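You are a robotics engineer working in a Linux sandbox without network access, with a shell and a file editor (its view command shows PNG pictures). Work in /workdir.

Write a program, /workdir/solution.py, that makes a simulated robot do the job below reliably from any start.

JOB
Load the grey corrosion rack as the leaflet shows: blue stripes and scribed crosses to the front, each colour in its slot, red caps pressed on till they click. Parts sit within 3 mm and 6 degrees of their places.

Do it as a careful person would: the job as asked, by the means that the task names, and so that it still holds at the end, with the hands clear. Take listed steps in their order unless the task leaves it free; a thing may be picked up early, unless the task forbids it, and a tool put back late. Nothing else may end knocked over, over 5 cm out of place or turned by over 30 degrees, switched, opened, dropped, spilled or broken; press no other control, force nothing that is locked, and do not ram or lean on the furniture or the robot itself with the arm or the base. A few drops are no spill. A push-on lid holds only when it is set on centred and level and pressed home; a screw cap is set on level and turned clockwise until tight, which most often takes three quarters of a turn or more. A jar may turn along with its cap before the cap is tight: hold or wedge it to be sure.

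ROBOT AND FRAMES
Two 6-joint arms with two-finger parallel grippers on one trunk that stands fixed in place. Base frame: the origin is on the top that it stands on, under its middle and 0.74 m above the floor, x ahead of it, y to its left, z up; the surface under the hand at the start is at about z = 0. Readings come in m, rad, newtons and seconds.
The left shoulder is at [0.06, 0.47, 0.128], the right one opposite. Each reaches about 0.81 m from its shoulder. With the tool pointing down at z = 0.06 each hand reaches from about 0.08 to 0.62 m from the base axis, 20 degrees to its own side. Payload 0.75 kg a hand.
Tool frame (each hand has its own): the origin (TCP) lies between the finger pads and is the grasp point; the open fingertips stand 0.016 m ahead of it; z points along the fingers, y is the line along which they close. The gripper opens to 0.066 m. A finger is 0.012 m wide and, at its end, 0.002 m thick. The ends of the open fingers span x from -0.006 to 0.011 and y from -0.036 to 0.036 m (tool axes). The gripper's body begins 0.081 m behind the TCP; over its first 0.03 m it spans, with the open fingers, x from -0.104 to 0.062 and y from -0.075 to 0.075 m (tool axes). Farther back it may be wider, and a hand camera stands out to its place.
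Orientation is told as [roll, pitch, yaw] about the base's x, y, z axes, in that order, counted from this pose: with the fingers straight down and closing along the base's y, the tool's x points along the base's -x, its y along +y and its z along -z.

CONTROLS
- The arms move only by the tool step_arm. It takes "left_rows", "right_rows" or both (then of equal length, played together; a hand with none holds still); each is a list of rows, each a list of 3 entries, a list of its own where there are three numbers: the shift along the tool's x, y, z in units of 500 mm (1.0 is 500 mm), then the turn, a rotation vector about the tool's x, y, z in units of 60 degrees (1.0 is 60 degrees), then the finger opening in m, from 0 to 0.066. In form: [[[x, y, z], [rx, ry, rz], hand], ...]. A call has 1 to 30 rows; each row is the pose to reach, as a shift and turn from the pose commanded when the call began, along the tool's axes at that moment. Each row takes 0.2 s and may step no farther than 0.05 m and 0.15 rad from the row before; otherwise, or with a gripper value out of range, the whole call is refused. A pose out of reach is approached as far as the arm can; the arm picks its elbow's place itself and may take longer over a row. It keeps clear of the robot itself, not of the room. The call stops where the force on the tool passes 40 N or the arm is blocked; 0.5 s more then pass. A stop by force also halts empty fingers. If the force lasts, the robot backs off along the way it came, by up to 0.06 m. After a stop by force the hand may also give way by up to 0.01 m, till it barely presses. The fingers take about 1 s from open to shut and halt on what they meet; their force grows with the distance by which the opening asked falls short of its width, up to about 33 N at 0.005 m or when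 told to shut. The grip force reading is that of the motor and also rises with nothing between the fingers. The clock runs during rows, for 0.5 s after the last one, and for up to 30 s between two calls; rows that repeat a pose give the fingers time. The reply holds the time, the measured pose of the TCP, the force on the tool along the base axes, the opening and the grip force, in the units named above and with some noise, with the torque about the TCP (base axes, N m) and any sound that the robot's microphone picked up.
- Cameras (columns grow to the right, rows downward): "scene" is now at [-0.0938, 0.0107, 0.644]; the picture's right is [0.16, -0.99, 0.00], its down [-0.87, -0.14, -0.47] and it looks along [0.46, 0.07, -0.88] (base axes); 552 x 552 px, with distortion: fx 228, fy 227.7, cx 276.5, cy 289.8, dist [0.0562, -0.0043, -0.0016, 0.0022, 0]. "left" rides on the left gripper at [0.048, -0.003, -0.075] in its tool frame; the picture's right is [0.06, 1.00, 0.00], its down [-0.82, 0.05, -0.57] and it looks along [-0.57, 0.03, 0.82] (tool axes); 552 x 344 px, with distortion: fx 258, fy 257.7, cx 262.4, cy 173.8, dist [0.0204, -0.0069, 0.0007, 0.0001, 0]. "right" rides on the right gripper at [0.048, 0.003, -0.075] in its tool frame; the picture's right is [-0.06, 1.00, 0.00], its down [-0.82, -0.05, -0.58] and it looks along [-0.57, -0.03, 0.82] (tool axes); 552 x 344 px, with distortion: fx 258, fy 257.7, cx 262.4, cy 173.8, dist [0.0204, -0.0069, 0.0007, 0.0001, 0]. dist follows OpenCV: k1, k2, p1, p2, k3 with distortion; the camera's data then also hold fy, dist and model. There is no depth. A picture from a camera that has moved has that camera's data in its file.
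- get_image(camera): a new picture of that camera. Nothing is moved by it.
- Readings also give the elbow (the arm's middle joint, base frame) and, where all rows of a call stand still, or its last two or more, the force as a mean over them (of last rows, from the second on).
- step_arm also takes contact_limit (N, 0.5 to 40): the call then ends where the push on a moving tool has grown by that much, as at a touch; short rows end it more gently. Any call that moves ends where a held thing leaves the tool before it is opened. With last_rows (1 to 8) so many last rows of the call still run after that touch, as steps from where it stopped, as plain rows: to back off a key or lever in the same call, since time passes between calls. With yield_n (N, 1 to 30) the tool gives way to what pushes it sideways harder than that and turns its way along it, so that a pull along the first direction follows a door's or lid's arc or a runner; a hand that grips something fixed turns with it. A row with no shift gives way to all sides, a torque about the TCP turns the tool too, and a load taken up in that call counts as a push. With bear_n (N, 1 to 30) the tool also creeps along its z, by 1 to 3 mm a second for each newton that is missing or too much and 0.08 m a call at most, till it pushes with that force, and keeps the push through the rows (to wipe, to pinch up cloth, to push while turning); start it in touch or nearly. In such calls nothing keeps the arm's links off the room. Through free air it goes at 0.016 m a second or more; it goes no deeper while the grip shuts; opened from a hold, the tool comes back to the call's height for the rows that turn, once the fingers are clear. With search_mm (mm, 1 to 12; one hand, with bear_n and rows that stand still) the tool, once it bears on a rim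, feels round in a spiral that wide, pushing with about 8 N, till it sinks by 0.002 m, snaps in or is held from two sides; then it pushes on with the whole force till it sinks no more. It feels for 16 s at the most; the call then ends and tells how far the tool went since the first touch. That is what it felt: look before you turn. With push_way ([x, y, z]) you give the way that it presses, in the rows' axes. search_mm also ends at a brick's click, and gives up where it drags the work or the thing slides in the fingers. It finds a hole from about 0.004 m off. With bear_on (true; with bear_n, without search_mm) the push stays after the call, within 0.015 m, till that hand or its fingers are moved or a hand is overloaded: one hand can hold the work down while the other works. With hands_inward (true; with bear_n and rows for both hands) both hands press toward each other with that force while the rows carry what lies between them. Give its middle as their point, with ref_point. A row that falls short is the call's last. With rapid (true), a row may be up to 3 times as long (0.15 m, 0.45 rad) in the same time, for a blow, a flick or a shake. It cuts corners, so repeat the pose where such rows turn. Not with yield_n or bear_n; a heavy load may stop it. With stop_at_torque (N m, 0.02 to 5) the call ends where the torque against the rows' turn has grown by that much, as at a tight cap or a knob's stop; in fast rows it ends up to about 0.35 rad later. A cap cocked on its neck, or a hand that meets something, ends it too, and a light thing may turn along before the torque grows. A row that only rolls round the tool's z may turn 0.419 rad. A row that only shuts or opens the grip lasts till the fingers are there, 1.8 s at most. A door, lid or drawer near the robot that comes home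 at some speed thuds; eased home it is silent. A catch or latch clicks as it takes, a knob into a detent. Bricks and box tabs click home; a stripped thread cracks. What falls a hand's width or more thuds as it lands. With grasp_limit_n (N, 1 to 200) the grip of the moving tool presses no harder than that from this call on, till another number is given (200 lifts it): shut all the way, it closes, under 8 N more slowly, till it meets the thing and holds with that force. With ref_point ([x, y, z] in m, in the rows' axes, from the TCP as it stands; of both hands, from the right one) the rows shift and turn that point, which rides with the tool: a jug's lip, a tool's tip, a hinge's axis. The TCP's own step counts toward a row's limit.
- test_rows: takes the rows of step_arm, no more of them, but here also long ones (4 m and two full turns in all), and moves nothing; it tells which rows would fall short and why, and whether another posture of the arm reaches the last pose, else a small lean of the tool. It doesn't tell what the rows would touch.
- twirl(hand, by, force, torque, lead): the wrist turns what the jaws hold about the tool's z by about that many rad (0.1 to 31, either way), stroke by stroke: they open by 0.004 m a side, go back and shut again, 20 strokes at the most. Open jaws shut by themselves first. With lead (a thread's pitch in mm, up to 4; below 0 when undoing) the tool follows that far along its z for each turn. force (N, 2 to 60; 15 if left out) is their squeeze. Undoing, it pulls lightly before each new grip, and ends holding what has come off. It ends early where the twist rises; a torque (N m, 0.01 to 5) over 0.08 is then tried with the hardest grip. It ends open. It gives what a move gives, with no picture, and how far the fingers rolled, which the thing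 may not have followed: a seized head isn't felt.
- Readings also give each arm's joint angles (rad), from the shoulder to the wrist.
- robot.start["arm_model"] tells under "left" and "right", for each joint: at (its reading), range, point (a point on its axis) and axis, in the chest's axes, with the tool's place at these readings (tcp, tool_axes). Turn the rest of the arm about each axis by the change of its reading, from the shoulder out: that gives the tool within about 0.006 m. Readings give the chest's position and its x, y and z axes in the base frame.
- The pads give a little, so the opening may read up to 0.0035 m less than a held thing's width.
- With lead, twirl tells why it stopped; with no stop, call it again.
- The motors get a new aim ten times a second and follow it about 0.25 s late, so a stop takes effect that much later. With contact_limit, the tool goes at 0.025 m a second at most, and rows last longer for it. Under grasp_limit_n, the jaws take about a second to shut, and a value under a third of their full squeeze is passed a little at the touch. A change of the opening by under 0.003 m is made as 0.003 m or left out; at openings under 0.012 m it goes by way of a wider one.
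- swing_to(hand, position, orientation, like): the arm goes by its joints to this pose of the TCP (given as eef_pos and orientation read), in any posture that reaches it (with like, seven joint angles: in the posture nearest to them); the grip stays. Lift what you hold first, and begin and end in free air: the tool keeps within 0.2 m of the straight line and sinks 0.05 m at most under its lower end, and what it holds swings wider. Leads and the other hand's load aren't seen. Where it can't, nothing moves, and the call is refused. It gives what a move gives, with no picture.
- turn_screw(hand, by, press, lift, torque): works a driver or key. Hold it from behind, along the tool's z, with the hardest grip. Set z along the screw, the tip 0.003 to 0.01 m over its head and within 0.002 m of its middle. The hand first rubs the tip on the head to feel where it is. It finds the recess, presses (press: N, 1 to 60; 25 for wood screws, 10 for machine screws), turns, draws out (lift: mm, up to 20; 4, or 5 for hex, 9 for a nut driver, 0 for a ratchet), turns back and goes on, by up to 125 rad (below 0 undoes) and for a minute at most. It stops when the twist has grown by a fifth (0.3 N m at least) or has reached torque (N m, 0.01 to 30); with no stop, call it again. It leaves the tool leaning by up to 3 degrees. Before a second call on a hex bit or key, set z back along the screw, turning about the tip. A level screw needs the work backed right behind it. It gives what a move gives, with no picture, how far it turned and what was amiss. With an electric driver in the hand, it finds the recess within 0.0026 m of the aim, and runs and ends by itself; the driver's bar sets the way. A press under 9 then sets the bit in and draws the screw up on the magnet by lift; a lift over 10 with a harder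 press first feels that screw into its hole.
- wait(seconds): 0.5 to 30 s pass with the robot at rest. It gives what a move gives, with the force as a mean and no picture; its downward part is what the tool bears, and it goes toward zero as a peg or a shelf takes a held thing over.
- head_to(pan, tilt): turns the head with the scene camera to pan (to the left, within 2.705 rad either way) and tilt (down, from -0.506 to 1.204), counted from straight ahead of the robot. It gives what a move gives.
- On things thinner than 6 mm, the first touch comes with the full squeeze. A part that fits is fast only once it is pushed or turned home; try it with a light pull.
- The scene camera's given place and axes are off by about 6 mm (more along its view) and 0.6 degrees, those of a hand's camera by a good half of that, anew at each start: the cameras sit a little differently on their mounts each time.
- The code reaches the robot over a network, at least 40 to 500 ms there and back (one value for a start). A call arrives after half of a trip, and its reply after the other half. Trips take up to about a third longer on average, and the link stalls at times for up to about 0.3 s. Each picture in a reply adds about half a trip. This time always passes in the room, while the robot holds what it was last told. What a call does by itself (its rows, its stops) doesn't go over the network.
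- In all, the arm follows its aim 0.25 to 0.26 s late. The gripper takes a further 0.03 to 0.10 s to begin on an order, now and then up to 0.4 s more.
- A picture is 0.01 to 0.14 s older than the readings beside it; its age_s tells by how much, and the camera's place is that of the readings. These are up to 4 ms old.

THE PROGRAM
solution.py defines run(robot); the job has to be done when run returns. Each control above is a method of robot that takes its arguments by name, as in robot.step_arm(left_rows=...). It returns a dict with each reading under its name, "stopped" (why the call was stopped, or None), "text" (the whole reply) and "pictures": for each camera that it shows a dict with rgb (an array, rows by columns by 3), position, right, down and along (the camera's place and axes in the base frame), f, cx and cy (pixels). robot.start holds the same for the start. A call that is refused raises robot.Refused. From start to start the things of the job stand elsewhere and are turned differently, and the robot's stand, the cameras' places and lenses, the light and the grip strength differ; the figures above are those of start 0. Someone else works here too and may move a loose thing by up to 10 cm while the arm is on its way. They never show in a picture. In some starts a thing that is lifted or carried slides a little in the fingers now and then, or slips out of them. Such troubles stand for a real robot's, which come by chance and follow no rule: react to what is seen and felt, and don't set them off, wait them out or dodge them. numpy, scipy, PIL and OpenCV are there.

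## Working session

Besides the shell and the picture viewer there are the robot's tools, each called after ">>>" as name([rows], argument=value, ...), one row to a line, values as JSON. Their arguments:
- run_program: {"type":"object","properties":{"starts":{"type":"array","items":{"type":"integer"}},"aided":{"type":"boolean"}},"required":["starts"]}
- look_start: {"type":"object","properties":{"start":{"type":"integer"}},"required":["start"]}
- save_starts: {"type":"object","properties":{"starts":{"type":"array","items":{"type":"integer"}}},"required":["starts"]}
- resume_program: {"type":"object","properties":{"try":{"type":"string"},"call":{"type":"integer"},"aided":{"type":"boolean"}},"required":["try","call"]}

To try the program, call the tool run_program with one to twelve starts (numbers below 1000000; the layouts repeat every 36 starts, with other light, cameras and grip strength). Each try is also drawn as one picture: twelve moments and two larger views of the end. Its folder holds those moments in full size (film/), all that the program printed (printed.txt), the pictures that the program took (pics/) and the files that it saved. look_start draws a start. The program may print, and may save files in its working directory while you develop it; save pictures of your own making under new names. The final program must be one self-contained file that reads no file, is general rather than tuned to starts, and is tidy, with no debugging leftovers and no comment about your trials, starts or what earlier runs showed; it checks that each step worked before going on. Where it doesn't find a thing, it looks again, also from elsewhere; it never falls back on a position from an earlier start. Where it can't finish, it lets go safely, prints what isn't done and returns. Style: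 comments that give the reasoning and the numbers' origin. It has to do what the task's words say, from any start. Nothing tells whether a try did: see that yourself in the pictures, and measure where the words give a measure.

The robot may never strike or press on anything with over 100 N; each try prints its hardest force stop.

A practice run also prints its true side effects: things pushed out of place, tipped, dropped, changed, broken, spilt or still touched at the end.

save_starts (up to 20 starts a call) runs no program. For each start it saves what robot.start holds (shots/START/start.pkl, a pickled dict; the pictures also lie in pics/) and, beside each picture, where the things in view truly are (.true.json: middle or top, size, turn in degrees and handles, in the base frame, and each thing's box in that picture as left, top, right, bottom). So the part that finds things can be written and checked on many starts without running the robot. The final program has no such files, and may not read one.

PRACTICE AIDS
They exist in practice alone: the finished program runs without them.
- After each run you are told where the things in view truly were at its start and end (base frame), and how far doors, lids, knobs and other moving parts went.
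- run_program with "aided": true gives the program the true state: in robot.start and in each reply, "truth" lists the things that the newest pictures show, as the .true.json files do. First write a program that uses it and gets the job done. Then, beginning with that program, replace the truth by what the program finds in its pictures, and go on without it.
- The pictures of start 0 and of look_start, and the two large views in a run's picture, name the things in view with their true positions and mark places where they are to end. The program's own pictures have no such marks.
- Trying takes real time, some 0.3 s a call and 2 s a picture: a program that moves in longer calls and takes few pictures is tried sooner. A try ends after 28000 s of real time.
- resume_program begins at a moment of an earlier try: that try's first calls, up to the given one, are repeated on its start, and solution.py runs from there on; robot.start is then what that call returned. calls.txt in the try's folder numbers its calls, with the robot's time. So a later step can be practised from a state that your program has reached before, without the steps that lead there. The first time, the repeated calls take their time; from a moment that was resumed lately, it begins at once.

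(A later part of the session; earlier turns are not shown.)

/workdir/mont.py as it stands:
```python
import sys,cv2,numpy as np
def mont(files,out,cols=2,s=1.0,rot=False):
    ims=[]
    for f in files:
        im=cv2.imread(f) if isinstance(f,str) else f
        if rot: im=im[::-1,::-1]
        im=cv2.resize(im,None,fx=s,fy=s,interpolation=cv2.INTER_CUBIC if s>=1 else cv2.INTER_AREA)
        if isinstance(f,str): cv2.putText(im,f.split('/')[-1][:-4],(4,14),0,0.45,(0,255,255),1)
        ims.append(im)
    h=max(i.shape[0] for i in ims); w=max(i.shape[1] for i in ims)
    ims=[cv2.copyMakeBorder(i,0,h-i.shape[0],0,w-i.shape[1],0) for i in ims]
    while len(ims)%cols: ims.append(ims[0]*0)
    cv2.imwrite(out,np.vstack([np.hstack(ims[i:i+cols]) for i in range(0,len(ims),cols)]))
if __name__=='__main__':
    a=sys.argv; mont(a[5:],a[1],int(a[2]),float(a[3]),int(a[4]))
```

```bash
cd /workdir && cat src/p7*.py
```

```text
from p6_plan import *


# ----------------------------------------------------------------------------------------------
# The bench: what is known of it, and how the robot looks at it and moves over it
# ----------------------------------------------------------------------------------------------

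FOUND = 0.45            # share of a model's edge points that must lie on edges in the picture
SURE = 0.65             # score of recognise(): true finds reach 0.8 to 2, chance ones about 0.4
SCENE_DOUBT = 8 * MM    # the scene camera has 3 mm a pixel, and is corrected on the rack alone
TALLEST = 0.12          # a tube in the tray
# Expected size of the errors of an arm: joint offsets, flex, camera mount, base.
ERROR_SPREAD = np.r_[[0.03] * 6, np.array([1, 1, 2, 10, 10, 1]) * 1e-3, [3 * MM] * 3, [0.006] * 3, [1 * MM] * 3]


def spread(shift, turn):
    return np.r_[np.broadcast_to(shift, 3) * MM, np.broadcast_to(turn, 3) * DEG]


class Bench:
    def __init__(self, robot):
        self.robot = robot
        self.arms = [Arm(robot, hand) for hand in SIDE]
        self.things, self.mounts = [], Thing(MOUNTS, STANDING)
        self.lost = []          # things that are not where they were thought to be
        self.floor = TALLEST    # while some thing's place is unknown, the hands keep above this
        self.scene_error = np.zeros(6)
        self.table_colour = {}
        self.sources = []       # the seats in which the parts come

    def all(self, kind):
        return [thing for thing in self.things if thing.kind is kind]

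    def other(self, arm):
        return self.arms[arm is self.arms[0]]

    def resting(self):
        return [t for t in self.things if not isinstance(t.carrier, Arm)]

    def obstacles(self):
        return self.resting() + [self.mounts]

    # ---- moving ------------------------------------------------------------------------------

    def room(self, arm, *others):
        """What the arm has to keep clear of, with the other arm also in these postures."""
        other = self.other(arm)
        limbs = [part for q in (other.q, *others) for part in body(other, q)]
        return Room(self.obstacles() + limbs + [other.held] * bool(other.held), self.floor)

    def travel(self, arm, goal):
        if np.abs(goal - arm.q).max() < 0.02:
            return
        room = self.room(arm)
        corners = route(arm, goal, room)
        if corners is None:
            arm.follow(next(escapes(arm, room), [arm.q]), rest=False)
            corners = route(arm, goal, room)
        if corners is None:
            raise Trouble(f"the {arm.hand} arm has no free way")
        arm.glide(corners)

    def park(self, *arms):
        """Out of the scene camera's view of the things, and above them all."""
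        for arm in arms or sorted(self.arms, key=lambda a: -a.T[1, 3] * SIDE[a.hand]):
            self.travel(arm, arm.solutions(tool_pose((0.25, 0.55 * SIDE[arm.hand], 0.28)))[0])

    def face(self, arm, points, distances, elevation, ways=(), busy=(), stay=0.0):
        """Bring the hand's camera to where it sees the points, looking down at about that angle
        and towards one of these headings. The other arm is going to be in the postures `busy`."""
        other = self.other(arm)
        middle, room = points.mean(0), self.room(arm, *ladder(other, other.q)[::-3], *busy)
        sight = Room([t for t in self.obstacles() if t.kind is not MOUNTS]
                     + [part for q in busy[-1:] or [None] for part in body(other, q)])
        options = [(strain(q) + 0.3 * np.abs(q - arm.q).sum(), q, eye)
                   for q, eye in viewpoints(arm, middle, distances, range(-10, 50, 12), (0, 60, -60))]
        eye = apply(arm.T, CAMERA)
        if stay and angle(middle - eye, arm.T[:3, :3] @ SIGHT) < 0.25 and np.linalg.norm(middle - eye) < 1.2 * max(distances):
            options.append((-stay, arm.q, eye))
        ranked = []
        for cost, q, eye in options:
            cost += ((np.pi / 2 - angle(eye - middle, UP) - elevation * DEG) / 0.25) ** 2
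            cost += 10 * np.linalg.norm(eye - middle)
            cost += 6 * min([1 - np.cos(heading(middle - eye) - way) for way in ways], default=0)
            ranked.append((cost, q, eye))
        best, limit = None, np.inf
        for cost, q, eye in sorted(ranked, key=lambda option: option[0]):
            if cost >= limit:
                break
            if room.spare(arm, q, arm.gap, TRAVEL_ROOM + 5 * MM, arm.held) > TRAVEL_ROOM:
                cost += 10 * sight.hidden(points, eye).mean()
                best, limit = (q, cost) if cost < limit else (best, limit)
        if best is not None:
            self.travel(arm, best)
        return best is not None

    # ---- pictures ----------------------------------------------------------------------------

    def view(self, arm=None):
        """A picture from the arm's camera, or the scene camera, with the camera's true place."""
        name = arm.hand if arm else "scene"
        view = View(self.robot.get_image(camera=name)["pictures"][name])
        limbs = [part for other in self.arms if other is not arm for part in body(other)]
        if arm:
            view.mount = inv(forward(arm.hand, arm.q)) @ view.T
            view.T = nudged(arm.T @ view.mount, arm.errors[12:18])
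            view.mask_fingers(arm.T, arm.gap, 2)
            view.limbs = limbs
        else:
            view.T = nudged(view.T, self.scene_error)
            view.free = ~view.covered_by(limbs, 4)
        uv = np.mgrid[0:view.width:8, 0:view.height:8].reshape(2, -1).T
        x, y, _ = view.on_level(uv, 0).T
        bare = (view.sees(uv) & (0.1 < x) & (x < 0.7) & (np.abs(y) < 0.5)
                & ~view.lookup(view.covered_by(self.things + limbs, 6), uv))
        if bare.sum() > 60 or name not in self.table_colour:
            self.table_colour[name] = np.median(view.lookup(view.rgb, uv[bare] if bare.any() else uv), 0)
        view.set_colours(self.table_colour[name])
        return view

    def align(self, view, base, spread):
        """Correct the camera's place so that the base shows where it is known to be."""
        T = base.T
        fit([view], group_of(base, self.things), self.things, view.T, spread, (2, 1.5, 1.5))
        view.T = T @ inv(base.T) @ view.T
        base.T = T

    def confirm(self, views, thing, reach):
        """Find a resting thing within reach of where it is thought to be, or leave it there.
        Returns whether it was found, or None if too little of it would show."""
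        group, start = group_of(thing, self.things), thing.T
        shown = [sum(len(view.edges_of(t, self.things)[0]) for t in group) for view in views]
        view = views[np.argmax(shown)]
        if max(shown) < min(40, len(thing.shape.points) / 2):
            return None
        if reach > 3 * MM:
            swivel = np.clip(reach / thing.shape.radius, 0, 0.3)
            round_thing = thing.kind.turned and abs(start[2, 2]) > 0.9
            search(view, group, self.things, reach, [0] if round_thing else np.linspace(-swivel, swivel, 7))
        share = fit(views, group, self.things, at(*thing.middle), ON_LEVEL)[0]
        if share < FOUND or thing.kind in (CAP, FUNNEL, PANEL) and coverage(view, thing, self.things) < 0.25:
            thing.T = start
            return False
        thing.doubt = 0.005 * np.linalg.norm(thing.middle - view.eye)
        return True

    # ---- calibration -------------------------------------------------------------------------

    def calibration_postures(self, arm, count):
        """Views of the rack, each chosen to tell the most that the earlier ones have not told."""
        room, options = self.room(arm), []
        for q, _ in viewpoints(arm, self.rack.middle, (0.27, 0.33), (-20, 0, 20, 40), (0, 70, -70, 130, -130)):
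            if room.spare(arm, q, WIDE_OPEN, 0.04) > 0.025:
                camera = lambda e: nudged(arm.true_pose(q, e) @ at(*CAMERA), e[12:18])
                rack = lambda e: camera(e * 0) @ inv(camera(e)) @ self.rack.T
                J = np.array([difference(self.rack.T, rack(e)) for e in np.diag(ERROR_SPREAD) * 1e-3]) * 1e3
                J /= spread(0.5, 0.15)
                options.append((q, J @ J.T))
        known, chosen = np.eye(len(ERROR_SPREAD)), []
        while options and len(chosen) < count:
            q, gain = options.pop(np.argmax([np.linalg.slogdet(known + gain)[1] for _, gain in options]))
            known += gain
            chosen.append(q)
        return sorted(chosen, key=lambda q: q[5])

    def adjust(self, sightings, start):
        """The arms' errors and the rack's place that explain all sightings of the rack best
        (Gauss-Newton in units of the expected sizes; a sighting that is far out counts less)."""
        def unpack(x):
            return (start @ at(x[0] * 0.03, x[1] * 0.03, 0, x[2] * 0.05),
                    dict(zip(self.arms, x[3:].reshape(2, -1) * ERROR_SPREAD)))

        def misses(x):
            rack, errors = unpack(x)
            return np.concatenate([
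                weight @ difference(nudged(arm.true_pose(q, errors[arm]) @ mount, errors[arm][12:18]) @ seen, rack)
                for arm, q, mount, seen, weight in sightings])

        x, trust = np.zeros(3 + 2 * len(ERROR_SPREAD)), 1.0
        for _ in range(4):
            miss = misses(x)
            J = np.array([misses(x + step) - miss for step in np.eye(len(x)) * 1e-4]).T / 1e-4
            step = np.linalg.solve((J.T * trust) @ J + np.eye(len(x)), -(J.T * trust) @ miss - x)
            x += step
            trust = np.repeat(1 / (1 + ((miss + J @ step).reshape(-1, 6) ** 2).mean(1) / 4), 6)
        self.rack.T, errors = unpack(x)
        for arm in self.arms:
            arm.errors = errors[arm]
            arm.read(arm.reply)
        return misses(x).reshape(-1, 6)

    def sighting(self, arm, q, view):
        """The rack's pose in the camera's frame, and the weights for it, or None."""
        rack, expected = self.rack, self.rack.T
        view.T = nudged(arm.true_pose(q) @ view.mount, arm.errors[12:18])
        for yaw in (0, 4, -4, 8, -8):
            search(view, [rack], self.things, 0.06, np.array([yaw - 1, yaw + 1]) * DEG)
            share, information = fit([view], [rack], self.things, rack.T, spread(15, 4), (12, 9, 6, 4, 3, 2, 1.5, 1.5))
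            seen, rack.T = inv(view.T) @ rack.T, expected
            if share > 0.65:
                # The model of the arm is itself good to about 0.25 mm and 0.06 degrees.
                error = np.linalg.inv(information + np.eye(6)) + np.diag(spread(0.25, 0.06) ** 2)
                return arm, q, view.mount, seen, np.linalg.cholesky(np.linalg.inv(error)).T
        return None

    def calibrate(self):
        """The joints read up to 3 degrees off, but in a way that a few constants describe. These
        follow from looking at the rack in several postures."""
        start, sightings = self.rack.T, []
        for arm in self.arms:
            pending, count = [], len(sightings)
            for q in self.calibration_postures(arm, 7):
                corners = route(arm, q, self.room(arm))
                if corners:
                    arm.glide(corners)
                    arm.relax()
                    pending.append((arm.q, self.view(arm)))
            # Each sighting makes the others easier to find, so those that fail get a second turn.
            for _ in range(2):
                for q, view in list(pending):
                    found = self.sighting(arm, q, view)
                    if found:
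                        sightings.append(found)
                        pending = [entry for entry in pending if entry[1] is not view]
                        if len(sightings) - count in (1, 3):
                            self.adjust(sightings, start)
            if len(sightings) - count < 4:
                raise Trouble(f"the {arm.hand} camera saw too little of the rack")
            self.adjust(sightings, start)
            self.park(arm)
        self.rack.doubt = 1 * MM

    # ---- finding everything ------------------------------------------------------------------

    def add(self, kind, seat=None):
        thing = Thing(kind, STANDING)
        if seat:
            thing.put(seat.pose(), seat.carrier, seat)
            self.sources.append(seat)
        thing.doubt = SCENE_DOUBT
        self.things.append(thing)
        return thing

    def pick_out(self, view, thing):
        """Find the thing in a scene picture; if it does not show clearly, it counts as lost."""
        score, T, carrier = (discover(view, thing, self.things) or [(0, at(x=0.35), None)])[0]
        thing.put(T, carrier)
        if score < SURE:
            self.drop(thing)
        return score

    def find_rack(self, view):
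        self.rack = self.add(RACK)
        if self.pick_out(view, self.rack) < SURE:
            raise Trouble("the rack is not to be seen")
        # The leaflet stands behind the rack; its middle is about 0.27 m back and 0.14 m up.
        leaflet = self.add(LEAFLET)
        recognise(view, leaflet, self.things, view.project(apply(self.rack.T, (0.27, 0, 0.14)))[0], 0.16)
        self.rack.doubt = leaflet.doubt = 0.02

    def find_parts(self, view):
        self.tray = self.add(TRAY)
        for kind, spots, rim in ((ROD, TRAY_RODS, 27.4), (TUBE, TRAY_TUBES, 24.6)):
            for xy in spots:
                self.add(kind, socket(kind, self.tray, xy, TRAY_TOP, rim))
        self.sources += [socket(FUNNEL, self.tray, xy, TRAY_TOP, 35) for xy in TRAY_FUNNELS]
        self.pick_out(view, self.tray)
        self.stand = self.add(STAND)
        for xy in product(STAND_ROWS, SLOT_Y):
            seat = self.add(PANEL, socket(PANEL, self.stand, xy, 13, 30)).seat
            seat.entries.append(seat.home._replace(local=seat.home.local @ at(yaw=np.pi)))
        self.pick_out(view, self.stand)
        for kind in (BAR, BAR, FUNNEL, FUNNEL, CAP, CAP):
            self.pick_out(view, self.add(kind))

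    def survey(self, tilt):
        self.things, self.lost, self.sources, self.floor = [], [], [], TALLEST
        self.scene_error = np.zeros(6)
        for arm in self.arms:
            arm.errors = np.zeros(len(ERROR_SPREAD))
            arm.anchor(arm.q)
        self.park()
        self.robot.head_to(pan=0.0, tilt=tilt)
        self.robot.wait(seconds=0.5)
        self.find_rack(self.view())
        seen = self.rack.T
        self.calibrate()
        true, self.rack.T, view = self.rack.T, seen, self.view()
        if not self.stayed(view, self.rack):
            raise Trouble("the rack was moved while the arms were measured on it")
        # Correct the scene camera by where the rack truly is (its errors: 6 mm and 0.6 degrees).
        nominal = view.T
        fit([view], [self.rack], self.things, view.T, spread(8, 0.8), (6, 4, 3, 2, 1.5, 1.5), true)
        view.T, self.rack.T = true @ inv(self.rack.T) @ view.T, true
        self.scene_error = difference(nominal, view.T)
        leaflet = self.all(LEAFLET)[0]
        if self.confirm([view], leaflet, 0.03):
            leaflet.doubt = SCENE_DOUBT
        self.find_parts(view)
        # The scene camera can put a funnel 0.1 m off, so the hands keep high till that is settled.
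        for funnel in self.all(FUNNEL):
            if funnel not in self.lost and not self.inspect(funnel):
                self.lose(funnel)
        self.floor = 0.0

    # ---- close looks -------------------------------------------------------------------------

    def update(self, view):
        """Improve the places of all things that show well in a close picture and need it."""
        for thing in self.resting():
            doubt = 0.005 * np.linalg.norm(thing.middle - view.eye)
            inside = view.sees(view.project(apply(thing.T, thing.shape.corners))).mean()
            if doubt < min(0.7 * thing.doubt, 2 * MM) and inside > 0.6 and thing.kind not in (PANEL, LEAFLET):
                self.recheck(view, thing)

    def recheck(self, view, thing):
        """Confirm a thing, and read from the picture what the scene camera could not tell."""
        reach = 2 * thing.doubt + 3 * MM
        if not thing.seat and (thing.kind is CAP or len(thing.kind.rests) > 1 and thing.doubt > SCENE_DOUBT):
            before = thing.T, thing.carrier
            if recognise(view, thing, self.things, view.project(thing.middle)[0], reach) < SURE:
                thing.put(*before)
                return False
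        elif thing.seat:
            reach = 4 * MM
        if not self.confirm([view], thing, reach):
            return False
        if thing.kind is BAR and not read_stripe(view, thing, self.things):
            thing.doubt = 3 * MM
            return False
        for panel in [t for t in group_of(thing, self.things) if t.kind is PANEL]:
            known = panel.seat and panel.colour != "panel"
            panel.doubt = thing.doubt if known or read_panel(view, panel, self.things) else 3 * MM
        return thing.doubt < 3 * MM

    def nearest_arm(self, point):
        return min(self.arms, key=lambda arm: np.linalg.norm(point - shoulder(arm.hand)) + 9 * bool(arm.held))

    def close_views(self, thing):
        """Close pictures of the thing from several sides, as many as are asked for."""
        arm = self.nearest_arm(thing.middle)
        upright = thing.kind is STAND or thing.kind is PANEL and thing.seat
        first = heading(thing.T[:3, 0] if upright else thing.middle - shoulder(arm.hand))
        # The camera sits 0.09 m behind the fingertips, which have to stay above the floor.
        distance = max(0.17 + 0.6 * thing.shape.radius, self.floor + 0.12 - self.top(thing))
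        if not arm.held and arm.gap < WIDE_OPEN - 5 * MM and self.room(arm).spare(arm, arm.q, WIDE_OPEN, 1 * MM) > 0:
            arm.fingers(WIDE_OPEN)
        for turn in (0, 0.7, -0.7):
            tops = apply(thing.T, thing.shape.corners)
            tops[:, 2] = tops[:, 2].max() + 2 * MM
            if self.face(arm, tops, (distance, distance + 0.05), 48 if upright else 60, [first + turn]):
                yield self.view(arm)

    def spot_nearby(self, view, thing):
        """A loose thing that is not where it was thought to be may still be in the picture."""
        before, middle = (thing.T, thing.carrier), thing.middle
        for score, T, carrier in discover(view, thing, self.things):
            thing.put(T, carrier)
            if score > SURE and np.linalg.norm(thing.middle - middle) < 0.15:
                thing.doubt = SCENE_DOUBT
                return
        thing.put(*before)

    def inspect(self, thing):
        """Look at the thing closely till its place is known well."""
        subject = thing.carrier if thing.kind is PANEL and thing.seat else thing
        for view in self.close_views(thing):
            if self.recheck(view, subject) and thing.doubt < 3 * MM:
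                self.update(view)
                return True
            if thing.kind in (CAP, FUNNEL) and not thing.seat:
                self.spot_nearby(view, thing)
        return False

    # ---- things that were moved or dropped ---------------------------------------------------

    def lose(self, thing):
        """The thing has to be looked for; it may have been moved along with its tray or stand."""
        for suspect in [thing] + [thing.carrier] * (thing.seat in self.sources):
            if suspect not in self.lost:
                self.lost.append(suspect)

    def drop(self, thing):
        """The thing may be anywhere now."""
        if not thing.astray:
            thing.last_seen = thing.middle
        thing.put(NOWHERE)
        thing.doubt = SCENE_DOUBT
        self.lose(thing)

    def stayed(self, view, thing):
        """Does the scene picture allow that the thing is still in its place?"""
        T, doubt = thing.T, thing.doubt
        found = self.confirm([view], thing, 0)
        near = np.abs(apply(T, thing.shape.corners) - apply(thing.T, thing.shape.corners)).max() < SCENE_DOUBT
        thing.T, thing.doubt = T, doubt
        return found is None or found and near

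    def top(self, thing):
        """The height of the thing with all that it carries."""
        return max([apply(thing.T, thing.shape.corners)[:, 2].max()]
                   + [self.top(t) for t in self.things if t.carrier is thing])

    def relocate(self):
        """Look over the whole bench, then closely at each place where a lost thing may be."""
        self.floor = TALLEST
        self.park()
        view = self.view()
        for thing in self.resting():
            if not thing.seat and thing.kind is not LEAFLET and not self.stayed(view, thing):
                self.lose(thing)
        # Large things first: what stands on one has gone along with it.
        for thing in sorted(self.lost, key=lambda t: -t.shape.radius):
            self.floor = max(map(self.top, self.lost))
            if not (self.stayed(view, thing) and self.inspect(thing)):
                self.drop(thing)
                if not self.track_down(view, thing):
                    thing.put(NOWHERE)
            self.lost.remove(thing)
        self.floor = 0.0

    def track_down(self, scene, thing):
        """Try what the scene camera suggests; then let the hands' cameras search the bench."""
        guesses = discover(scene, thing, self.things, 5)
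        if thing.kind in (RACK, TRAY, STAND):
            score = recognise(scene, thing, self.things, scene.project(thing.last_seen)[0], 0.12)
            guesses.append((score, thing.T, None))
        if self.try_guesses(thing, guesses):
            return True
        # From 0.3 m, a picture shows a patch of about 0.2 m between and beyond the fingers.
        spots = [np.array([x, y, 0.03]) for x, y in product((0.18, 0.36, 0.54), np.linspace(-0.54, 0.54, 7))]
        spots.sort(key=lambda spot: np.linalg.norm(spot - thing.last_seen))
        for spot in [thing.last_seen * (1, 1, 0) + UP * 0.03] + spots:
            thing.put(NOWHERE)
            arm = self.nearest_arm(spot)
            if self.face(arm, spot[None], (0.26, 0.32), 70):
                if self.try_guesses(thing, discover(self.view(arm), thing, self.things, 5)):
                    return True
        return False

    def try_guesses(self, thing, guesses):
        for score, T, carrier in sorted(guesses, key=lambda guess: -guess[0])[:3]:
            thing.put(T, carrier)
            thing.doubt = 1.5 * SCENE_DOUBT
            if score > 0.7 * SURE and self.inspect(thing):
                return True
        return False
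```

```bash
cd /workdir && cat src/p8*.py
```

```text
from p7_bench import *


# ----------------------------------------------------------------------------------------------
# Handling one part
# ----------------------------------------------------------------------------------------------

def feet(thing):
    """The points of a held thing that have to meet their place, in the tool frame."""
    half = {BAR: PEG_Y, PANEL: 25}.get(thing.kind, 0) * MM
    return apply(thing.local, [(0, half, 0), (0, -half, 0)])


class Fitter(Bench):

    # ---- taking ------------------------------------------------------------------------------

    def pick(self, plan):
        arm, thing, grasp, station = plan.arm, plan.thing, plan.grasp, plan.pick
        tool = lambda: thing.T @ station.place.local @ inv(grasp.local)
        back, planned = at(z=-APPROACH), tool()
        arm.fingers(grasp.opening)
        self.travel(arm, arm.solve(tool() @ back, station.q))
        view = self.view(arm)
        self.update(view)
        if not self.look_again(view, thing):
            self.lose(thing)
            raise Trouble(f"the {thing} is not where it was")
        if exceeds(difference(planned, tool()), 6, 15):
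            raise Trouble(f"the {thing} lies otherwise than it seemed")
        arm.line(tool() @ at(z=-0.03), step=0.02, rest=False)
        arm.settle(tool(), [(0, 0, 0.008)], 1.0 * MM, 1.8 * MM)
        if thing.kind is PANEL and not thing.seat:
            # A panel that lies flat is only 2 mm high, so the fingertips have to rest on the top.
            arm.line(shifted(tool(), -UP * 6 * MM), 2 * MM)
        arm.fingers(0.0, grasp_limit_n=grasp.grip.force)
        if not arm.grips(grasp.grip.width * MM):
            found = arm.gap
            arm.fingers(grasp.opening)
            arm.line(arm.T @ back)
            self.lose(thing)
            raise Trouble(f"the fingers closed to {found / MM:.0f} mm on the {thing}")
        # The pads centre the thing between them and turn it flat against them.
        local = inv(arm.T) @ thing.T @ station.place.local
        off = difference(STANDING, local @ inv(grasp.local)) * (1, 0, 1, 0, 1, 0)
        out = way_out(thing.T, station.place.depth) * (station.place.depth + HOVER)
        thing.put(arm.T @ nudged(STANDING, off) @ grasp.local, arm)
        arm.held, arm.grasp, arm.load = thing, grasp, MASS.get(thing.kind, 0.0)
        arm.line(shifted(arm.T, out), step=0.008, rest=False)

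    def look_again(self, view, thing):
        """Measure a thing just before it is taken."""
        if thing.kind is PANEL and thing.seat:
            self.confirm([view], self.stand if thing.carrier is self.stand else self.rack, 6 * MM)
            return self.in_seat([view], thing) > FOUND
        if not self.confirm([view], thing, 10 * MM):
            return False
        fit([view], [thing], self.things, at(*thing.middle), spread((3, 3, 0.7), (0.3, 0.3, 5)), (2, 1.5))
        return True

    def in_seat(self, views, thing):
        """Measure how a seated thing stands, within the play that its seat leaves it."""
        shift, turn = {BAR: (0.4, 0.15), PANEL: (1.0, (0.7, 2, 0.7))}.get(thing.kind, (0.4, (1, 1, 0.01)))
        home = thing.T
        return fit(views, [thing], self.things, home @ at(z=thing.seat.home.depth / 2), spread(shift, turn), expected=home)[0]

    # ---- putting -----------------------------------------------------------------------------

    def tie(self, views, base):
        """Correct the cameras on this thing, or on what carries it; returns the first one's change."""
        own = views[0].T
        while base and base.carrier:
            base = base.carrier
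        if base:
            if not (self.confirm(views, base, 0) or self.confirm(views, base, 0.03)):
                self.lose(base)
                raise Trouble(f"the {base} is not where it was")
            for view in views:
                self.align(view, base, spread(0.7, 0.15))
        return views[0].T @ inv(own)

    def stereo(self, arm, seat):
        """Pictures from the working hand and the watching one."""
        views = [self.view(arm), self.view(self.other(arm))]
        return views, self.tie(views, seat.carrier)

    def measure_held(self, arm, seat, slides):
        """Find the seat and the held thing anew. The thing may have slid (by about so many mm) or
        swung between the pads, but that has to show clearly. Returns whether it has."""
        views, correction = self.stereo(arm, seat)
        if seat.carrier and seat.carrier.seat:
            self.in_seat(views, seat.carrier)
        thing, frame = arm.held, correction @ arm.T
        expected = frame @ thing.local
        results = [(FOUND - 0.1, False, expected)]
        for k, (slide, swing) in enumerate([(0, 0)] + list(product((0, *slides), (0, 8, -8, 18, -18)))):
            thing.T = frame @ pose(rot_y(swing * DEG)) @ inv(frame) @ expected @ at(z=-slide * MM)
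            share = fit(views, [thing], self.things, frame, spread((3, 0.5, 3), (0.7, 4, 0.7)),
                        (6, 4, 3, 2, 1.5, 1.5)[2 * (k == 0):], expected)[0]
            moved = exceeds(difference(expected, thing.T), 4, 5)
            results.append((share - 0.08 * moved, moved, thing.T))
            share, moved, thing.T = max(results, key=lambda result: result[0])
            if k > 0 and share > FOUND + 0.1 and not moved:
                break
        return moved

    def insert(self, arm, seat, place):
        """Lower the held thing into the seat. Whether it went in shows in how far it sank."""
        thing, depth = arm.held, place.depth

        def goal(height, aside=(0, 0, 0)):
            T = seat.pose(place.local)
            return shifted(T, way_out(T, depth) * height + aside) @ inv(thing.local)

        def height():
            T = seat.pose(place.local)
            return (thing.T[:3, 3] - T[:3, 3]) @ way_out(T, depth)

        planned = goal(0)
        tolerance = {FUNNEL: 1.2, CAP: 0.5}.get(thing.kind, 0.7) * MM if depth else 2 * MM
        # Aiming 9 mm into the mouth presses with about 10 N if the thing sits on the rim instead.
        probe = max(depth - 9 * MM, -2 * MM)
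        entered = depth - min(0.55 * depth, 4 * MM) if depth else 3 * MM
        asides = [(0, 0), (0, 0), (0, 1), (0, -1), (1, 0), (-1, 0)]
        for aside in np.c_[asides, np.zeros(len(asides))] * 1.3 * MM:
            self.measure_held(arm, seat, (5, 10, -5))
            if exceeds(difference(planned, goal(0)), 8, 7):
                raise Trouble(f"the {thing} has slid in the fingers")
            middle = feet(thing).mean(0)
            arm.settle(goal(depth + 5.5 * MM, aside), feet(thing), tolerance, 2.5 * MM)
            arm.line(goal(probe, aside), 3 * MM, middle)
            if height() < entered:
                if probe > 0:
                    arm.line(goal(0, aside), 5 * MM, middle)
                # A thing that sat on the rim may have been pushed up between the pads instead.
                if height() < max(3 * MM, 0.25 * depth) and (
                        not self.measure_held(arm, seat, (-5, -10))
                        or not exceeds(difference(seat.pose(place.local), thing.T), 3.5, 10)):
                    return
            T = seat.pose(place.local)
            arm.line(shifted(arm.T, way_out(T, depth) * (depth + 10 * MM - min(height(), depth))), 5 * MM)
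        raise Trouble(f"the {thing} does not go into its seat")

    def let_go(self, arm, seat, place):
        thing = arm.held
        arm.relax()
        arm.fingers(arm.grasp.opening)
        arm.held, arm.load = None, 0.0
        if place.depth:
            thing.put(seat.pose(place.local if seat in self.sources else None), seat.carrier, seat)
        else:
            thing.put(seat.pose(place.local), seat.carrier)
        thing.doubt = 0.5 * MM if place.depth else 3 * MM
        arm.line(arm.T @ at(z=-APPROACH), rest=False)

    def watch(self, arm, point, busy, ways):
        """The other hand looks on from the side, which the working hand's camera cannot do."""
        points = point + np.array(list(product((-0.012, 0.012), (-0.012, 0.012), (0.012, 0.03))))
        other = self.other(arm)
        if self.face(other, points, (0.25, 0.31), 35, ways, busy, stay=1.5):
            return True
        self.park(other)
        return False

    def carry_out(self, plan):
        arm, thing, seat, place = plan.arm, plan.thing, plan.seat, plan.put.place
        T = seat.pose(place.local)
        mouth = T[:3, 3] + way_out(T, place.depth) * place.depth
        busy = [q for station in (plan.pick, plan.put) if station for q in ladder(arm, station.q)[::-3]]
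        across = heading(arm.true_pose(plan.put.q)[:3, 1])
        ways = [heading(T[:3, 0])] if thing.kind is PANEL else [across, across + np.pi]
        watching = self.watch(arm, mouth, busy + [plan.put.q], ways)
        if plan.pick:
            self.pick(plan)
        T = seat.pose(place.local)
        hover = shifted(T, way_out(T, place.depth) * (place.depth + HOVER)) @ inv(thing.local)
        self.travel(arm, arm.solve(hover, plan.put.q))
        if not watching:
            self.watch(arm, mouth, [plan.put.q], ways)
        arm.clicked = False
        self.insert(arm, seat, place)
        released = thing.T
        self.let_go(arm, seat, place)
        released, thing.clicked = inv(thing.T) @ released, arm.clicked
        if place.depth:
            self.verify(thing, self.stereo(arm, seat)[0], released)

    def sits(self, views, thing, guesses):
        """Measure a thing in its seat, starting from each of these poses relative to its home.
        Returns the share of edges found, whether it is askew, and its pose."""
        home, results = thing.T, []
        turn = {BAR: (1, 0.5, 1), PANEL: (3, 4, 2)}.get(thing.kind, (4, 4, 0.01))
        for guess in guesses:
            thing.T = start = home @ guess
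            share = fit(views, [thing], self.things, start @ at(z=thing.seat.home.depth), spread(2.5, turn))[0]
            if max(coverage(view, thing, self.things) for view in views) < 0.25:
                share = 0.0
            # The job allows 3 mm and 6 degrees; the measurement is good to about a fifth of that.
            askew = exceeds(difference(home @ at(*thing.shape.middle), thing.T @ at(*thing.shape.middle)), 2.6, 5)
            results.append((share - 0.08 * askew, askew, thing.T))
        thing.T = home
        return max(results, key=lambda result: result[0])

    def verify(self, thing, views, released=STANDING):
        """See that a thing is home in its seat; in doubt, look again from other sides."""
        results, closer = [], self.close_views(thing)
        while views[0]:
            results.append(self.sits(views, thing, [STANDING, released]))
            share, askew, _ = results[-1]
            if share > FOUND and not askew:
                return
            if sum(share > FOUND and askew for share, askew, _ in results) > 1:
                break
            views = [next(closer, None)]
            if views[0]:
                self.tie(views, thing.carrier)
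        share, askew, T = max(results, key=lambda result: result[0])
        if share < FOUND - 0.15:
            self.drop(thing)
            raise Trouble(f"the {thing} is not in its seat")
        if askew:
            thing.T, thing.askew = T, True
            raise Trouble(f"the {thing} is not home in its seat")

    # ---- pressing a cap home -----------------------------------------------------------------

    def press(self, cap):
        """Push on the cap with the shut fingertips till it clicks. The hand slants along its own
        arm's plane, since the wrist gives way sideways far more than in that plane."""
        top = lambda: apply(cap.T, (0, 0, 21 * MM))
        options = []
        for arm, tilt in product(self.arms, range(0, 60, 5)):
            R = tool_pose(top(), heading(top() - shoulder(arm.hand)), tilt * DEG)[:3, :3]
            tip = np.array([PAD_MIDDLE_X + min(tilt, 5) * MM, 0, FINGERTIP_Z])
            options += [(strain(q) + (tilt / 20) ** 2, arm, R, tip, q)
                        for q in arm.solutions(pose(R, top() + UP * HOVER - R @ tip))]
        if not options:
            raise Trouble("no hand reaches the cap")
        _, arm, R, tip, q = min(options, key=lambda option: option[0])
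        self.watch(arm, top() - UP * 0.03, ladder(arm, q)[::-3] + [q], heading(R[:, 1]) + np.array([0, np.pi]))
        self.travel(arm, q)
        self.in_seat(self.stereo(arm, cap.seat)[0], cap.carrier)
        arm.fingers(0.0, grasp_limit_n=200)
        arm.settle(pose(R, top() + UP * 4 * MM - R @ tip), [tip], 1.0 * MM, 2.5 * MM)
        arm.line(pose(R, top() - UP * 2 * MM - R @ tip), 3 * MM, tip)
        # The springs of the joints give the force: their aims lead by torque over stiffness.
        touch, spot, arm.clicked = arm.q, apply(arm.T, tip), False
        J = jacobian(arm.hand, touch)
        J[:3] += np.cross(J[3:].T, R @ tip).T
        rest, drift, last = touch - arm.lag(touch)[0], np.zeros(6), arm.aim
        for force in (10, 16, 22, 27, 32):
            aim = rest + J[:3].T @ (-force * UP) / STIFFNESS - drift
            arm.send(list(np.linspace(last, aim, 4)[1:]))
            cap.clicked = arm.clicked
            if cap.clicked:
                break
            drift += np.linalg.lstsq(J, np.r_[(apply(arm.T, tip) - spot) * (1, 1, 0), vector_of(arm.T[:3, :3] @ R.T)], rcond=None)[0]
            last = aim
        arm.send(list(np.linspace(arm.aim, rest, 4)[1:]))
        arm.line(shifted(arm.T, UP * HOVER), rest=False)
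        cap.clicked = arm.clicked
        if not cap.clicked:
            raise Trouble("the cap did not click")
```

```bash
cd /workdir && cat src/p9*.py
```

```text
from p8_job import *


# ----------------------------------------------------------------------------------------------
# The job
# ----------------------------------------------------------------------------------------------

# The leaflet's steps 7 and 8, from the left as the robot sees it.
ROWS = {"rear": ("yellow", "green", "black", "red"), "front": ("black", "red", "yellow", "green")}
# A plan that is not easy is compared with going by way of another seat, an awkward one also with
# setting the part down in between; the second move counts as a detour.
EASY, AWKWARD, DETOUR = 5.0, 10.0, 3.0
ATTEMPTS = 10           # moves and mishaps for one seat before it is given up


class Job(Fitter):
    def __init__(self, robot):
        super().__init__(robot)
        self.seats, self.attempts = {}, Counter()

    def occupant(self, seat):
        return next((thing for thing in self.things if thing.seat is seat), None)

    def done(self, seat):
        thing = self.occupant(seat)
        return (bool(thing) and thing.colour == seat.colour and not thing.askew
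                and (thing.clicked or thing.kind is not CAP))

    def steps(self):
        """The leaflet's steps with their seats, as far as these are there yet. A step begins at the
        seat farthest from the parts, so that the nearer ones can serve as relays."""
        def kept(carrier, name, make):
            return self.seats.setdefault((carrier, name), make)

        def far_first(seats, supply):
            return sorted(seats, key=lambda seat: -np.linalg.norm(seat.pose()[:2, 3] - supply.middle[:2]))

        def on(seats, make):
            return [kept(thing, "top", make(thing)) for thing in map(self.occupant, seats) if thing]

        rack = self.rack
        rods = far_first(kept(rack, "rods", [socket(ROD, rack, xy, RACK_TOP, 48.7) for xy in ROD_SEATS]), self.tray)
        tubes = far_first(kept(rack, "tubes", [socket(TUBE, rack, xy, RACK_TOP, 50.8) for xy in TUBE_SEATS]), self.tray)
        bars = kept(rack, "bars", [socket(BAR, rack, (x, 0), RACK_TOP, 51.8) for x in (REAR_BAR_X, FRONT_BAR_X)])
        steps = {"rods": rods, "caps": on(rods, cap_seat), "tubes": tubes,
                 "funnels": on(tubes, funnel_seat), "bars": bars}
        for (row, colours), bar in zip(ROWS.items(), map(self.occupant, bars)):
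            slots = kept(bar, row, [slot(bar, *place) for place in zip(SLOT_Y, colours)]) if bar else []
            steps[f"panels of the {row} row"] = far_first(slots, self.stand)
        return steps

    def all_seats(self):
        return [seat for step in self.steps().values() for seat in step]

    # ---- deciding ----------------------------------------------------------------------------

    def spots(self, thing):
        """Free places on the rack and the table where the thing can rest, the nearest first."""
        kind, room = thing.kind, Room([t for t in self.obstacles() if t is not thing], -1.0)
        rests = kind.rests[kind is ROD:] if kind is not PANEL else []
        found = []
        for x, y in product(np.arange(0.16, 0.55, 0.04), np.arange(-0.4, 0.41, 0.04)):
            carrier, level = support(self.things, np.array([x, y, 0]))
            for rest, yaw in product(rests, range(0, 360, 45)):
                if yaw == 0 or not kind.turned or rest[2, 2] < 0.9:
                    T = at(x, y, level, yaw * DEG) @ at(*-apply(rest, kind.shape.middle)[:2]) @ rest
                    if room.gap(apply(T, kind.skin) + UP * 0.02 * bool(carrier), 0.015) > 0.014 and (
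                            not carrier or support(self.things, T[:3, 3] + (T[:3, 3] - (x, y, 0)))[0] is carrier):
                        cost = np.hypot(*(self.rack.middle - (x, y, 0))[:2]) + 0.3 * np.hypot(*(thing.middle - (x, y, 0))[:2])
                        found.append((cost + 0.1 * (rest[2, 2] < 0.9), Seat(kind, carrier, inv(carrier.T) @ T if carrier else T, 0)))
        # Mixing the order a little gives a wide choice of places and turns among the first ones.
        costs = [cost for cost, _ in found] + np.random.default_rng(0).uniform(0, 0.25, len(found))
        return [found[k][1] for k in np.argsort(costs)[:200]]

    def relays(self, thing, later=(), loose=True):
        """Places where the thing can wait for another grasp or the other hand."""
        yield from (seat for seat in (*later, *self.sources) if seat.kind is thing.kind and not self.occupant(seat))
        yield from self.spots(thing) if loose else []

    def choose(self, seat, earlier, later):
        """The next move towards filling the seat."""
        free = [t for t in self.all(seat.kind) if t.seat not in earlier and not any(o.carrier is t for o in self.things)]
        free = [t for t in free if t.colour in (seat.colour, "panel")]
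        free = [t for t in free if t.seat is seat] or [t for t in free if not t.astray] or free
        for thing in [self.rack] + [self.stand] * (seat.kind is PANEL) + free:
            if thing.doubt > 2 * MM and not isinstance(thing.carrier, Arm) and not self.inspect(thing):
                self.lose(thing)
                raise Trouble(f"the {thing} is not where it was")
        free = [t for t in free if t.colour == seat.colour]
        held = [arm.held for arm in self.arms if arm.held]
        options = [Moves(self.arms, thing, self.obstacles()) for thing in held or free if thing in free]
        best, limit = None, HARDEST
        for moves in options:
            undoing = DETOUR * (moves.thing.seat in later and self.done(moves.thing.seat))
            plan = moves.plan(seat, limit - undoing)
            if plan:
                best, limit = plan, plan.cost + undoing
        for moves in options if limit > EASY else ():
            patience = 30       # how many more places are tried once one has been found to work
            for relay in self.relays(moves.thing, later, limit > AWKWARD) if moves.can_take() else ():
                first = moves.plan(relay, limit - DETOUR)
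                second = first and moves.plan(seat, limit - DETOUR - first.cost, relay)
                if second:
                    best, limit = first, first.cost + second.cost + DETOUR
                patience -= bool(best)
                if limit < EASY + DETOUR and best.seat is not seat or not patience:
                    break
        best = best or (self.plan_aside(held[0], later) if held else self.plan_clearing(free))
        if not best:
            raise Trouble(f"no hand can bring a {seat.kind.name} to its seat")
        return best

    def plan_aside(self, thing, later=(), away_from=None):
        """A move that gets the thing out of the hand, or out of the way of another; or None."""
        moves, relays = Moves(self.arms, thing, self.obstacles()), list(self.relays(thing, later))
        if away_from:
            relays = [relay for relay in relays if relay.carrier is not self.rack
                      and np.linalg.norm(relay.pose()[:2, 3] - away_from.middle[:2]) > 0.11]
        plans = (moves.plan(relay, limit) for limit in (EASY, AWKWARD, HARDEST) for relay in relays)
        return next(filter(None, plans), None) if moves.can_take() else None

    def plan_clearing(self, things):
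        """A move that takes away a part which keeps the hands from one of these things; or None."""
        loose = [t for t in self.things if t.kind in GRIPS and (not t.seat or t.seat in self.sources)]
        for thing in things:
            for other in sorted(loose, key=lambda t: np.linalg.norm(t.middle - thing.middle)):
                if other is not thing and np.linalg.norm(other.middle - thing.middle) < other.shape.radius + 0.12:
                    rest = [t for t in self.obstacles() if t is not other]
                    plan = Moves(self.arms, thing, rest).can_take() and self.plan_aside(other, away_from=thing)
                    if plan:
                        return plan
        return None

    # ---- doing -------------------------------------------------------------------------------

    def advance(self, seat, earlier, later):
        thing = self.occupant(seat)
        if thing and thing.kind is CAP and not thing.askew:
            return self.press(thing)
        if thing and thing.colour != seat.colour and not any(arm.held for arm in self.arms):
            plan = self.plan_aside(thing)
        else:
            plan = self.choose(seat, earlier, later)
        if not plan:
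            raise Trouble(f"the {thing} cannot be moved out of the way")
        try:
            self.carry_out(plan)
        except Trouble:
            plan.thing.failures.append((plan.arm, plan.grasp.local, plan.seat))
            raise

    def recover(self):
        """After a mishap: take stock of the hands, and find whatever has gone astray."""
        for arm in self.arms:
            if not arm.anchored:
                arm.anchor(arm.q)
            thing = arm.held
            if thing:
                arm.fingers(0.0)
                if not arm.grips(arm.grasp.grip.width * MM):
                    self.drop(thing)
                    arm.held, arm.load = None, 0.0
        if self.lost:
            self.relocate()

    def review(self):
        """Look over the rack from both sides, in case something was knocked after it went in."""
        corners = apply(self.rack.T, np.array(list(product((-0.08, 0.08), (-0.12, 0.12), [0.09]))))
        self.park()
        for arm in self.arms:
            self.face(arm, corners, (0.3, 0.36), 45, [yaw_of(self.rack.T) - 0.5 * SIDE[arm.hand]])
        views = [self.view(arm) for arm in self.arms]
        self.tie(views, self.rack)
        for seat in filter(self.done, self.all_seats()):
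            self.verify(self.occupant(seat), views)

    def load(self):
        """Work at the first seat that is not done yet, till none is left and a last look agrees."""
        mishap = bool(self.lost)
        while True:
            seats = self.all_seats()
            pending = [seat for seat in seats if not self.done(seat) and self.attempts[seat] < ATTEMPTS]
            seat = pending[0] if pending else None
            self.attempts[seat] += 1
            if self.attempts[seat] > ATTEMPTS:
                raise Trouble("the last look over the rack did not succeed")
            try:
                if mishap:
                    self.recover()
                    mishap = False
                elif seat:
                    k = seats.index(seat)
                    self.advance(seat, seats[:k], [s for s in seats[k + 1:] if s.kind is seat.kind])
                else:
                    return self.review()
            except Trouble as trouble:
                print(f"Trying again, as {trouble}.")
                mishap = True

    def begin(self):
        """Survey the bench; if that fails, once more with the head held otherwise."""
        for tilt in (1.0, 1.1, 0.9):
            try:
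                return self.survey(tilt)
            except Trouble as trouble:
                print(f"Looking again, as {trouble}.")
        raise Trouble("the bench could not be surveyed")

    def set_down(self, arm):
        """Lower the held thing, just as it hangs, onto the nearest free spot of the table."""
        thing, room = arm.held, self.room(arm)
        lowest = min(apply(thing.T, thing.shape.corners)[:, 2].min(), arm.T[2, 3] - 0.02)
        for x, y in sorted(product(np.arange(-0.3, 0.31, 0.05), repeat=2), key=np.linalg.norm):
            T = shifted(arm.T, (x, y, 1 * MM - lowest))
            for q in arm.solutions(shifted(T, UP * 0.025)):
                if on_table(T[:3, 3]) and room.free(arm, q) and route(arm, q, room):
                    self.travel(arm, q)
                    arm.line(T, 5 * MM)
                    return self.let_go(arm, Seat(thing.kind, None, thing.T, 0), Place(thing.T, 0.0))
        raise Trouble(f"there is no free spot for the {thing}")

    def leave(self):
        """Put down whatever is still held, and take the hands away."""
        for arm in self.arms:
            for attempt in range(3):
                try:
                    if not arm.anchored:
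                        arm.anchor(arm.q)
                    if arm.held:
                        plan = attempt == 0 and self.plan_aside(arm.held)
                        self.carry_out(plan) if plan else self.set_down(arm)
                    self.park(arm)
                    break
                except Trouble as trouble:
                    print(f"While leaving, {trouble}.")

    def report(self):
        if not self.things or not self.sources:
            return print("Not done: the whole job.")
        undone = [name for name, seats in self.steps().items() if len(seats) < 2 or not all(map(self.done, seats))]
        print("Not done: " + ", ".join(undone) + "." if undone else "The rack is loaded.")


def run(robot):
    job = Job(robot)
    try:
        job.begin()
        job.load()
    except Trouble as trouble:
        print(f"Giving up, as {trouble}.")
    job.leave()
    job.report()
```

```bash
cd /workdir && cat rp.py tr.sh ins.py pa.py; ls; ls tries 2>/dev/null | tail -12
```

```text
"""Replay helpers: job,args,robot = start(run, call) replays from the last checkpoint at or before call till that call; pairs(run) gives the state at stereo pictures."""
from dev import *
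from mont import mont
C=load_core('/workdir/core.py')
def state(run,call,until='stereo'):
    """job state on entering the stereo() whose second picture is `call` (replayed with the run's own code), with fresh views"""
    d=f'runs/{run}'; O=load_core(d+'/core_used.py')
    ck=max(int(f[-8:-4]) for f in glob.glob(d+'/ck*.pkl') if int(f[-8:-4])<call-1)
    r=Replay(d,ck); j,a=load(O,f'{d}/ck{ck:04d}.pkl',r); st=O.Job.stereo; O.print=lambda *a:None
    class Stop(BaseException): pass
    def stereo(s,*a):
        if r.n>=call-2: raise Stop(a)
        return st(s,*a)
    O.Job.stereo=stereo
    try: j.advance(*a)
    except Stop as e:
        b=io.BytesIO(); save(O,(j,e.args[0]),'/tmp/st.pkl',r); sys.modules['core']=C; j,a=load(C,'/tmp/st.pkl',r); return j,a,r
def zoom(v,things,p,half=45,s=5,only=None,lab=''):
    im=draw(v,things,s,rot=False,only=only); u=(v.project(p)[0]*s).astype(int); h=half*s
    im=cv2.copyMakeBorder(im,h,h,h,h,0); u=u.clip(0,(v.width*s,v.height*s)); im=im[u[1]:u[1]+2*h,u[0]:u[0]+2*h][::-1,::-1].copy()
    cv2.putText(im,lab,(4,20),0,.7,(0,255,255),2); return im
def at_view(run,ck,call):
    """job from checkpoint ck with the arms as read at picture `call`, and that view"""
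    ck=max(int(f[-8:-4]) for f in glob.glob(f'runs/{run}/ck*.pkl') if int(f[-8:-4])<=ck)
    r=Replay(f'runs/{run}',call-1); j,a=load(C,f'runs/{run}/ck{ck:04d}.pkl',r); sys.modules['core']=C
    rep=[e[2] for e in r.L[:call] if isinstance(e[2],dict) and 'left_eef_pos' in e[2]][-1]
    for arm in j.arms: arm.read(rep)
    cam=r.L[call][1]['camera']; return j,j.view(next((a for a in j.arms if a.hand==cam),None))
#!/bin/bash
# tr.sh run from to [grep -v pattern]
awk -v a=$2 -v b=$3 '$1+0>=a && $1+0<=b && $1 ~ /^[0-9]+$/' runs/$1/trace.txt | grep -v "${4:-XXXX}" | sed -E 's/ +/ /g; s/ cpu [0-9.]+//; s/\[ /[/g' | cut -c1-${5:-170}
"""insertion attempts from traces: python ins.py kind run.. ; per attempt: settle residual | probe residual"""
import sys,re,numpy as np
kind=sys.argv[1]
for run in sys.argv[2:]:
    cur=None
    def out():
        if not cur or kind not in cur['name']: return
        segs=cur['segs'][1:]; s=''
        for k,seg in enumerate(segs):
            if len(seg)<2 or seg[0]=='F': continue
            ok=k+1<len(segs) and segs[k+1][:1]==['F']
            seg=[x for x in seg if x!='F']
            i=-1 if ok and cur['depth']<=9 else -2
            if len(seg)<1-i: continue
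            s+=f" {'OK' if ok else 'x'}({seg[i-1][0]:.1f},{seg[i-1][1]:.1f}|{seg[i][0]:.1f},{seg[i][1]:.1f},{seg[i][2]:.1f})"
        print(run[-9:],cur['n'],cur['name'][:5],cur['to'],'sl',cur['slant'],'d',cur['depth'],s[:210])
    for l in open(f'runs/{run}/trace.txt'):
        m=re.search(r'(\d+) +\d+ MOVE (.*?) \[.*-> \[(.*?)\].*slant (\d+).*depth (\d+)',l)
        if m: out(); cur=dict(n=m[1],name=m[2],to=','.join(x.strip('.') for x in m[3].split()[:2]),slant=m[4],depth=int(m[5]),segs=[[]]); continue
        if not cur: continue
        if 'measure_held' in l: cur['segs'].append([])
        elif ' fingers ' in l: cur['segs'][-1].append('F')
        elif ' line [' in l: cur['segs'][-1].append([float(x) for x in l.split('[')[1].split(']')[0].split()])
        elif 'PRINT' in l or 'PRESS' in l: out(); cur=None
    out()
"""Patch from stdin. Blocks: '@@ N' (or file name), old text, '====', new text. Old text may hold one line '...' (skips to the rest).
'@@ N append' adds at the end. A block that fails is kept in v/failed.txt; the others are applied."""
import sys,re,glob,subprocess
bad=''
for blk in re.split(r'^@@ ',sys.stdin.read(),flags=re.M)[1:]:
    head,body=blk.split('\n',1); n=head.split()[0]
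    f=glob.glob(f'/workdir/src/p{n}_*.py')[0] if n.isdigit() else n; s=open(f).read()
    try:
        if 'append' in head: s+=body
        else:
            old,new=re.split(r'^====\n',body,flags=re.M)
            if '\n...\n' in old:
                a,b=old.split('\n...\n'); b=b.rstrip('\n'); assert s.count(a)==1,('start',s.count(a)); i=s.index(a); j=s.index(b,i+len(a)) if b else len(s)
                s=s[:i]+new+s[j:]      # up to, not including, the end text
            else:
                old,new=old[:-1],new[:-1]; assert s.count(old)==1,s.count(old); s=s.replace(old,new)
        open(f,'w').write(s)
    except Exception as e: print('FAILED',head,repr(e),body[:70]); bad+='@@ '+blk
open('/workdir/v/failed.txt','w').write(bad)
subprocess.run('cd /workdir && python build.py && python -m py_compile core.py && mkdir -p v/bak && cp core.py v/bak/$(date +%d%H%M%S).py',shell=True)
__pycache__
build.py
core.py
crop.py
dev.py
e2.py
ed.py
ins.py
jl.py
jl2.py
lay.py
lf.py
mklay.py
mont.py
old
ov
ovz.py
pa.py
pics
res.py
rp.py
runs
shots
shw.py
smoke.py
solution.py
src
start0
sv.py
t.py
tc.py
tp.py
tpa.sh
tr.sh
v
```

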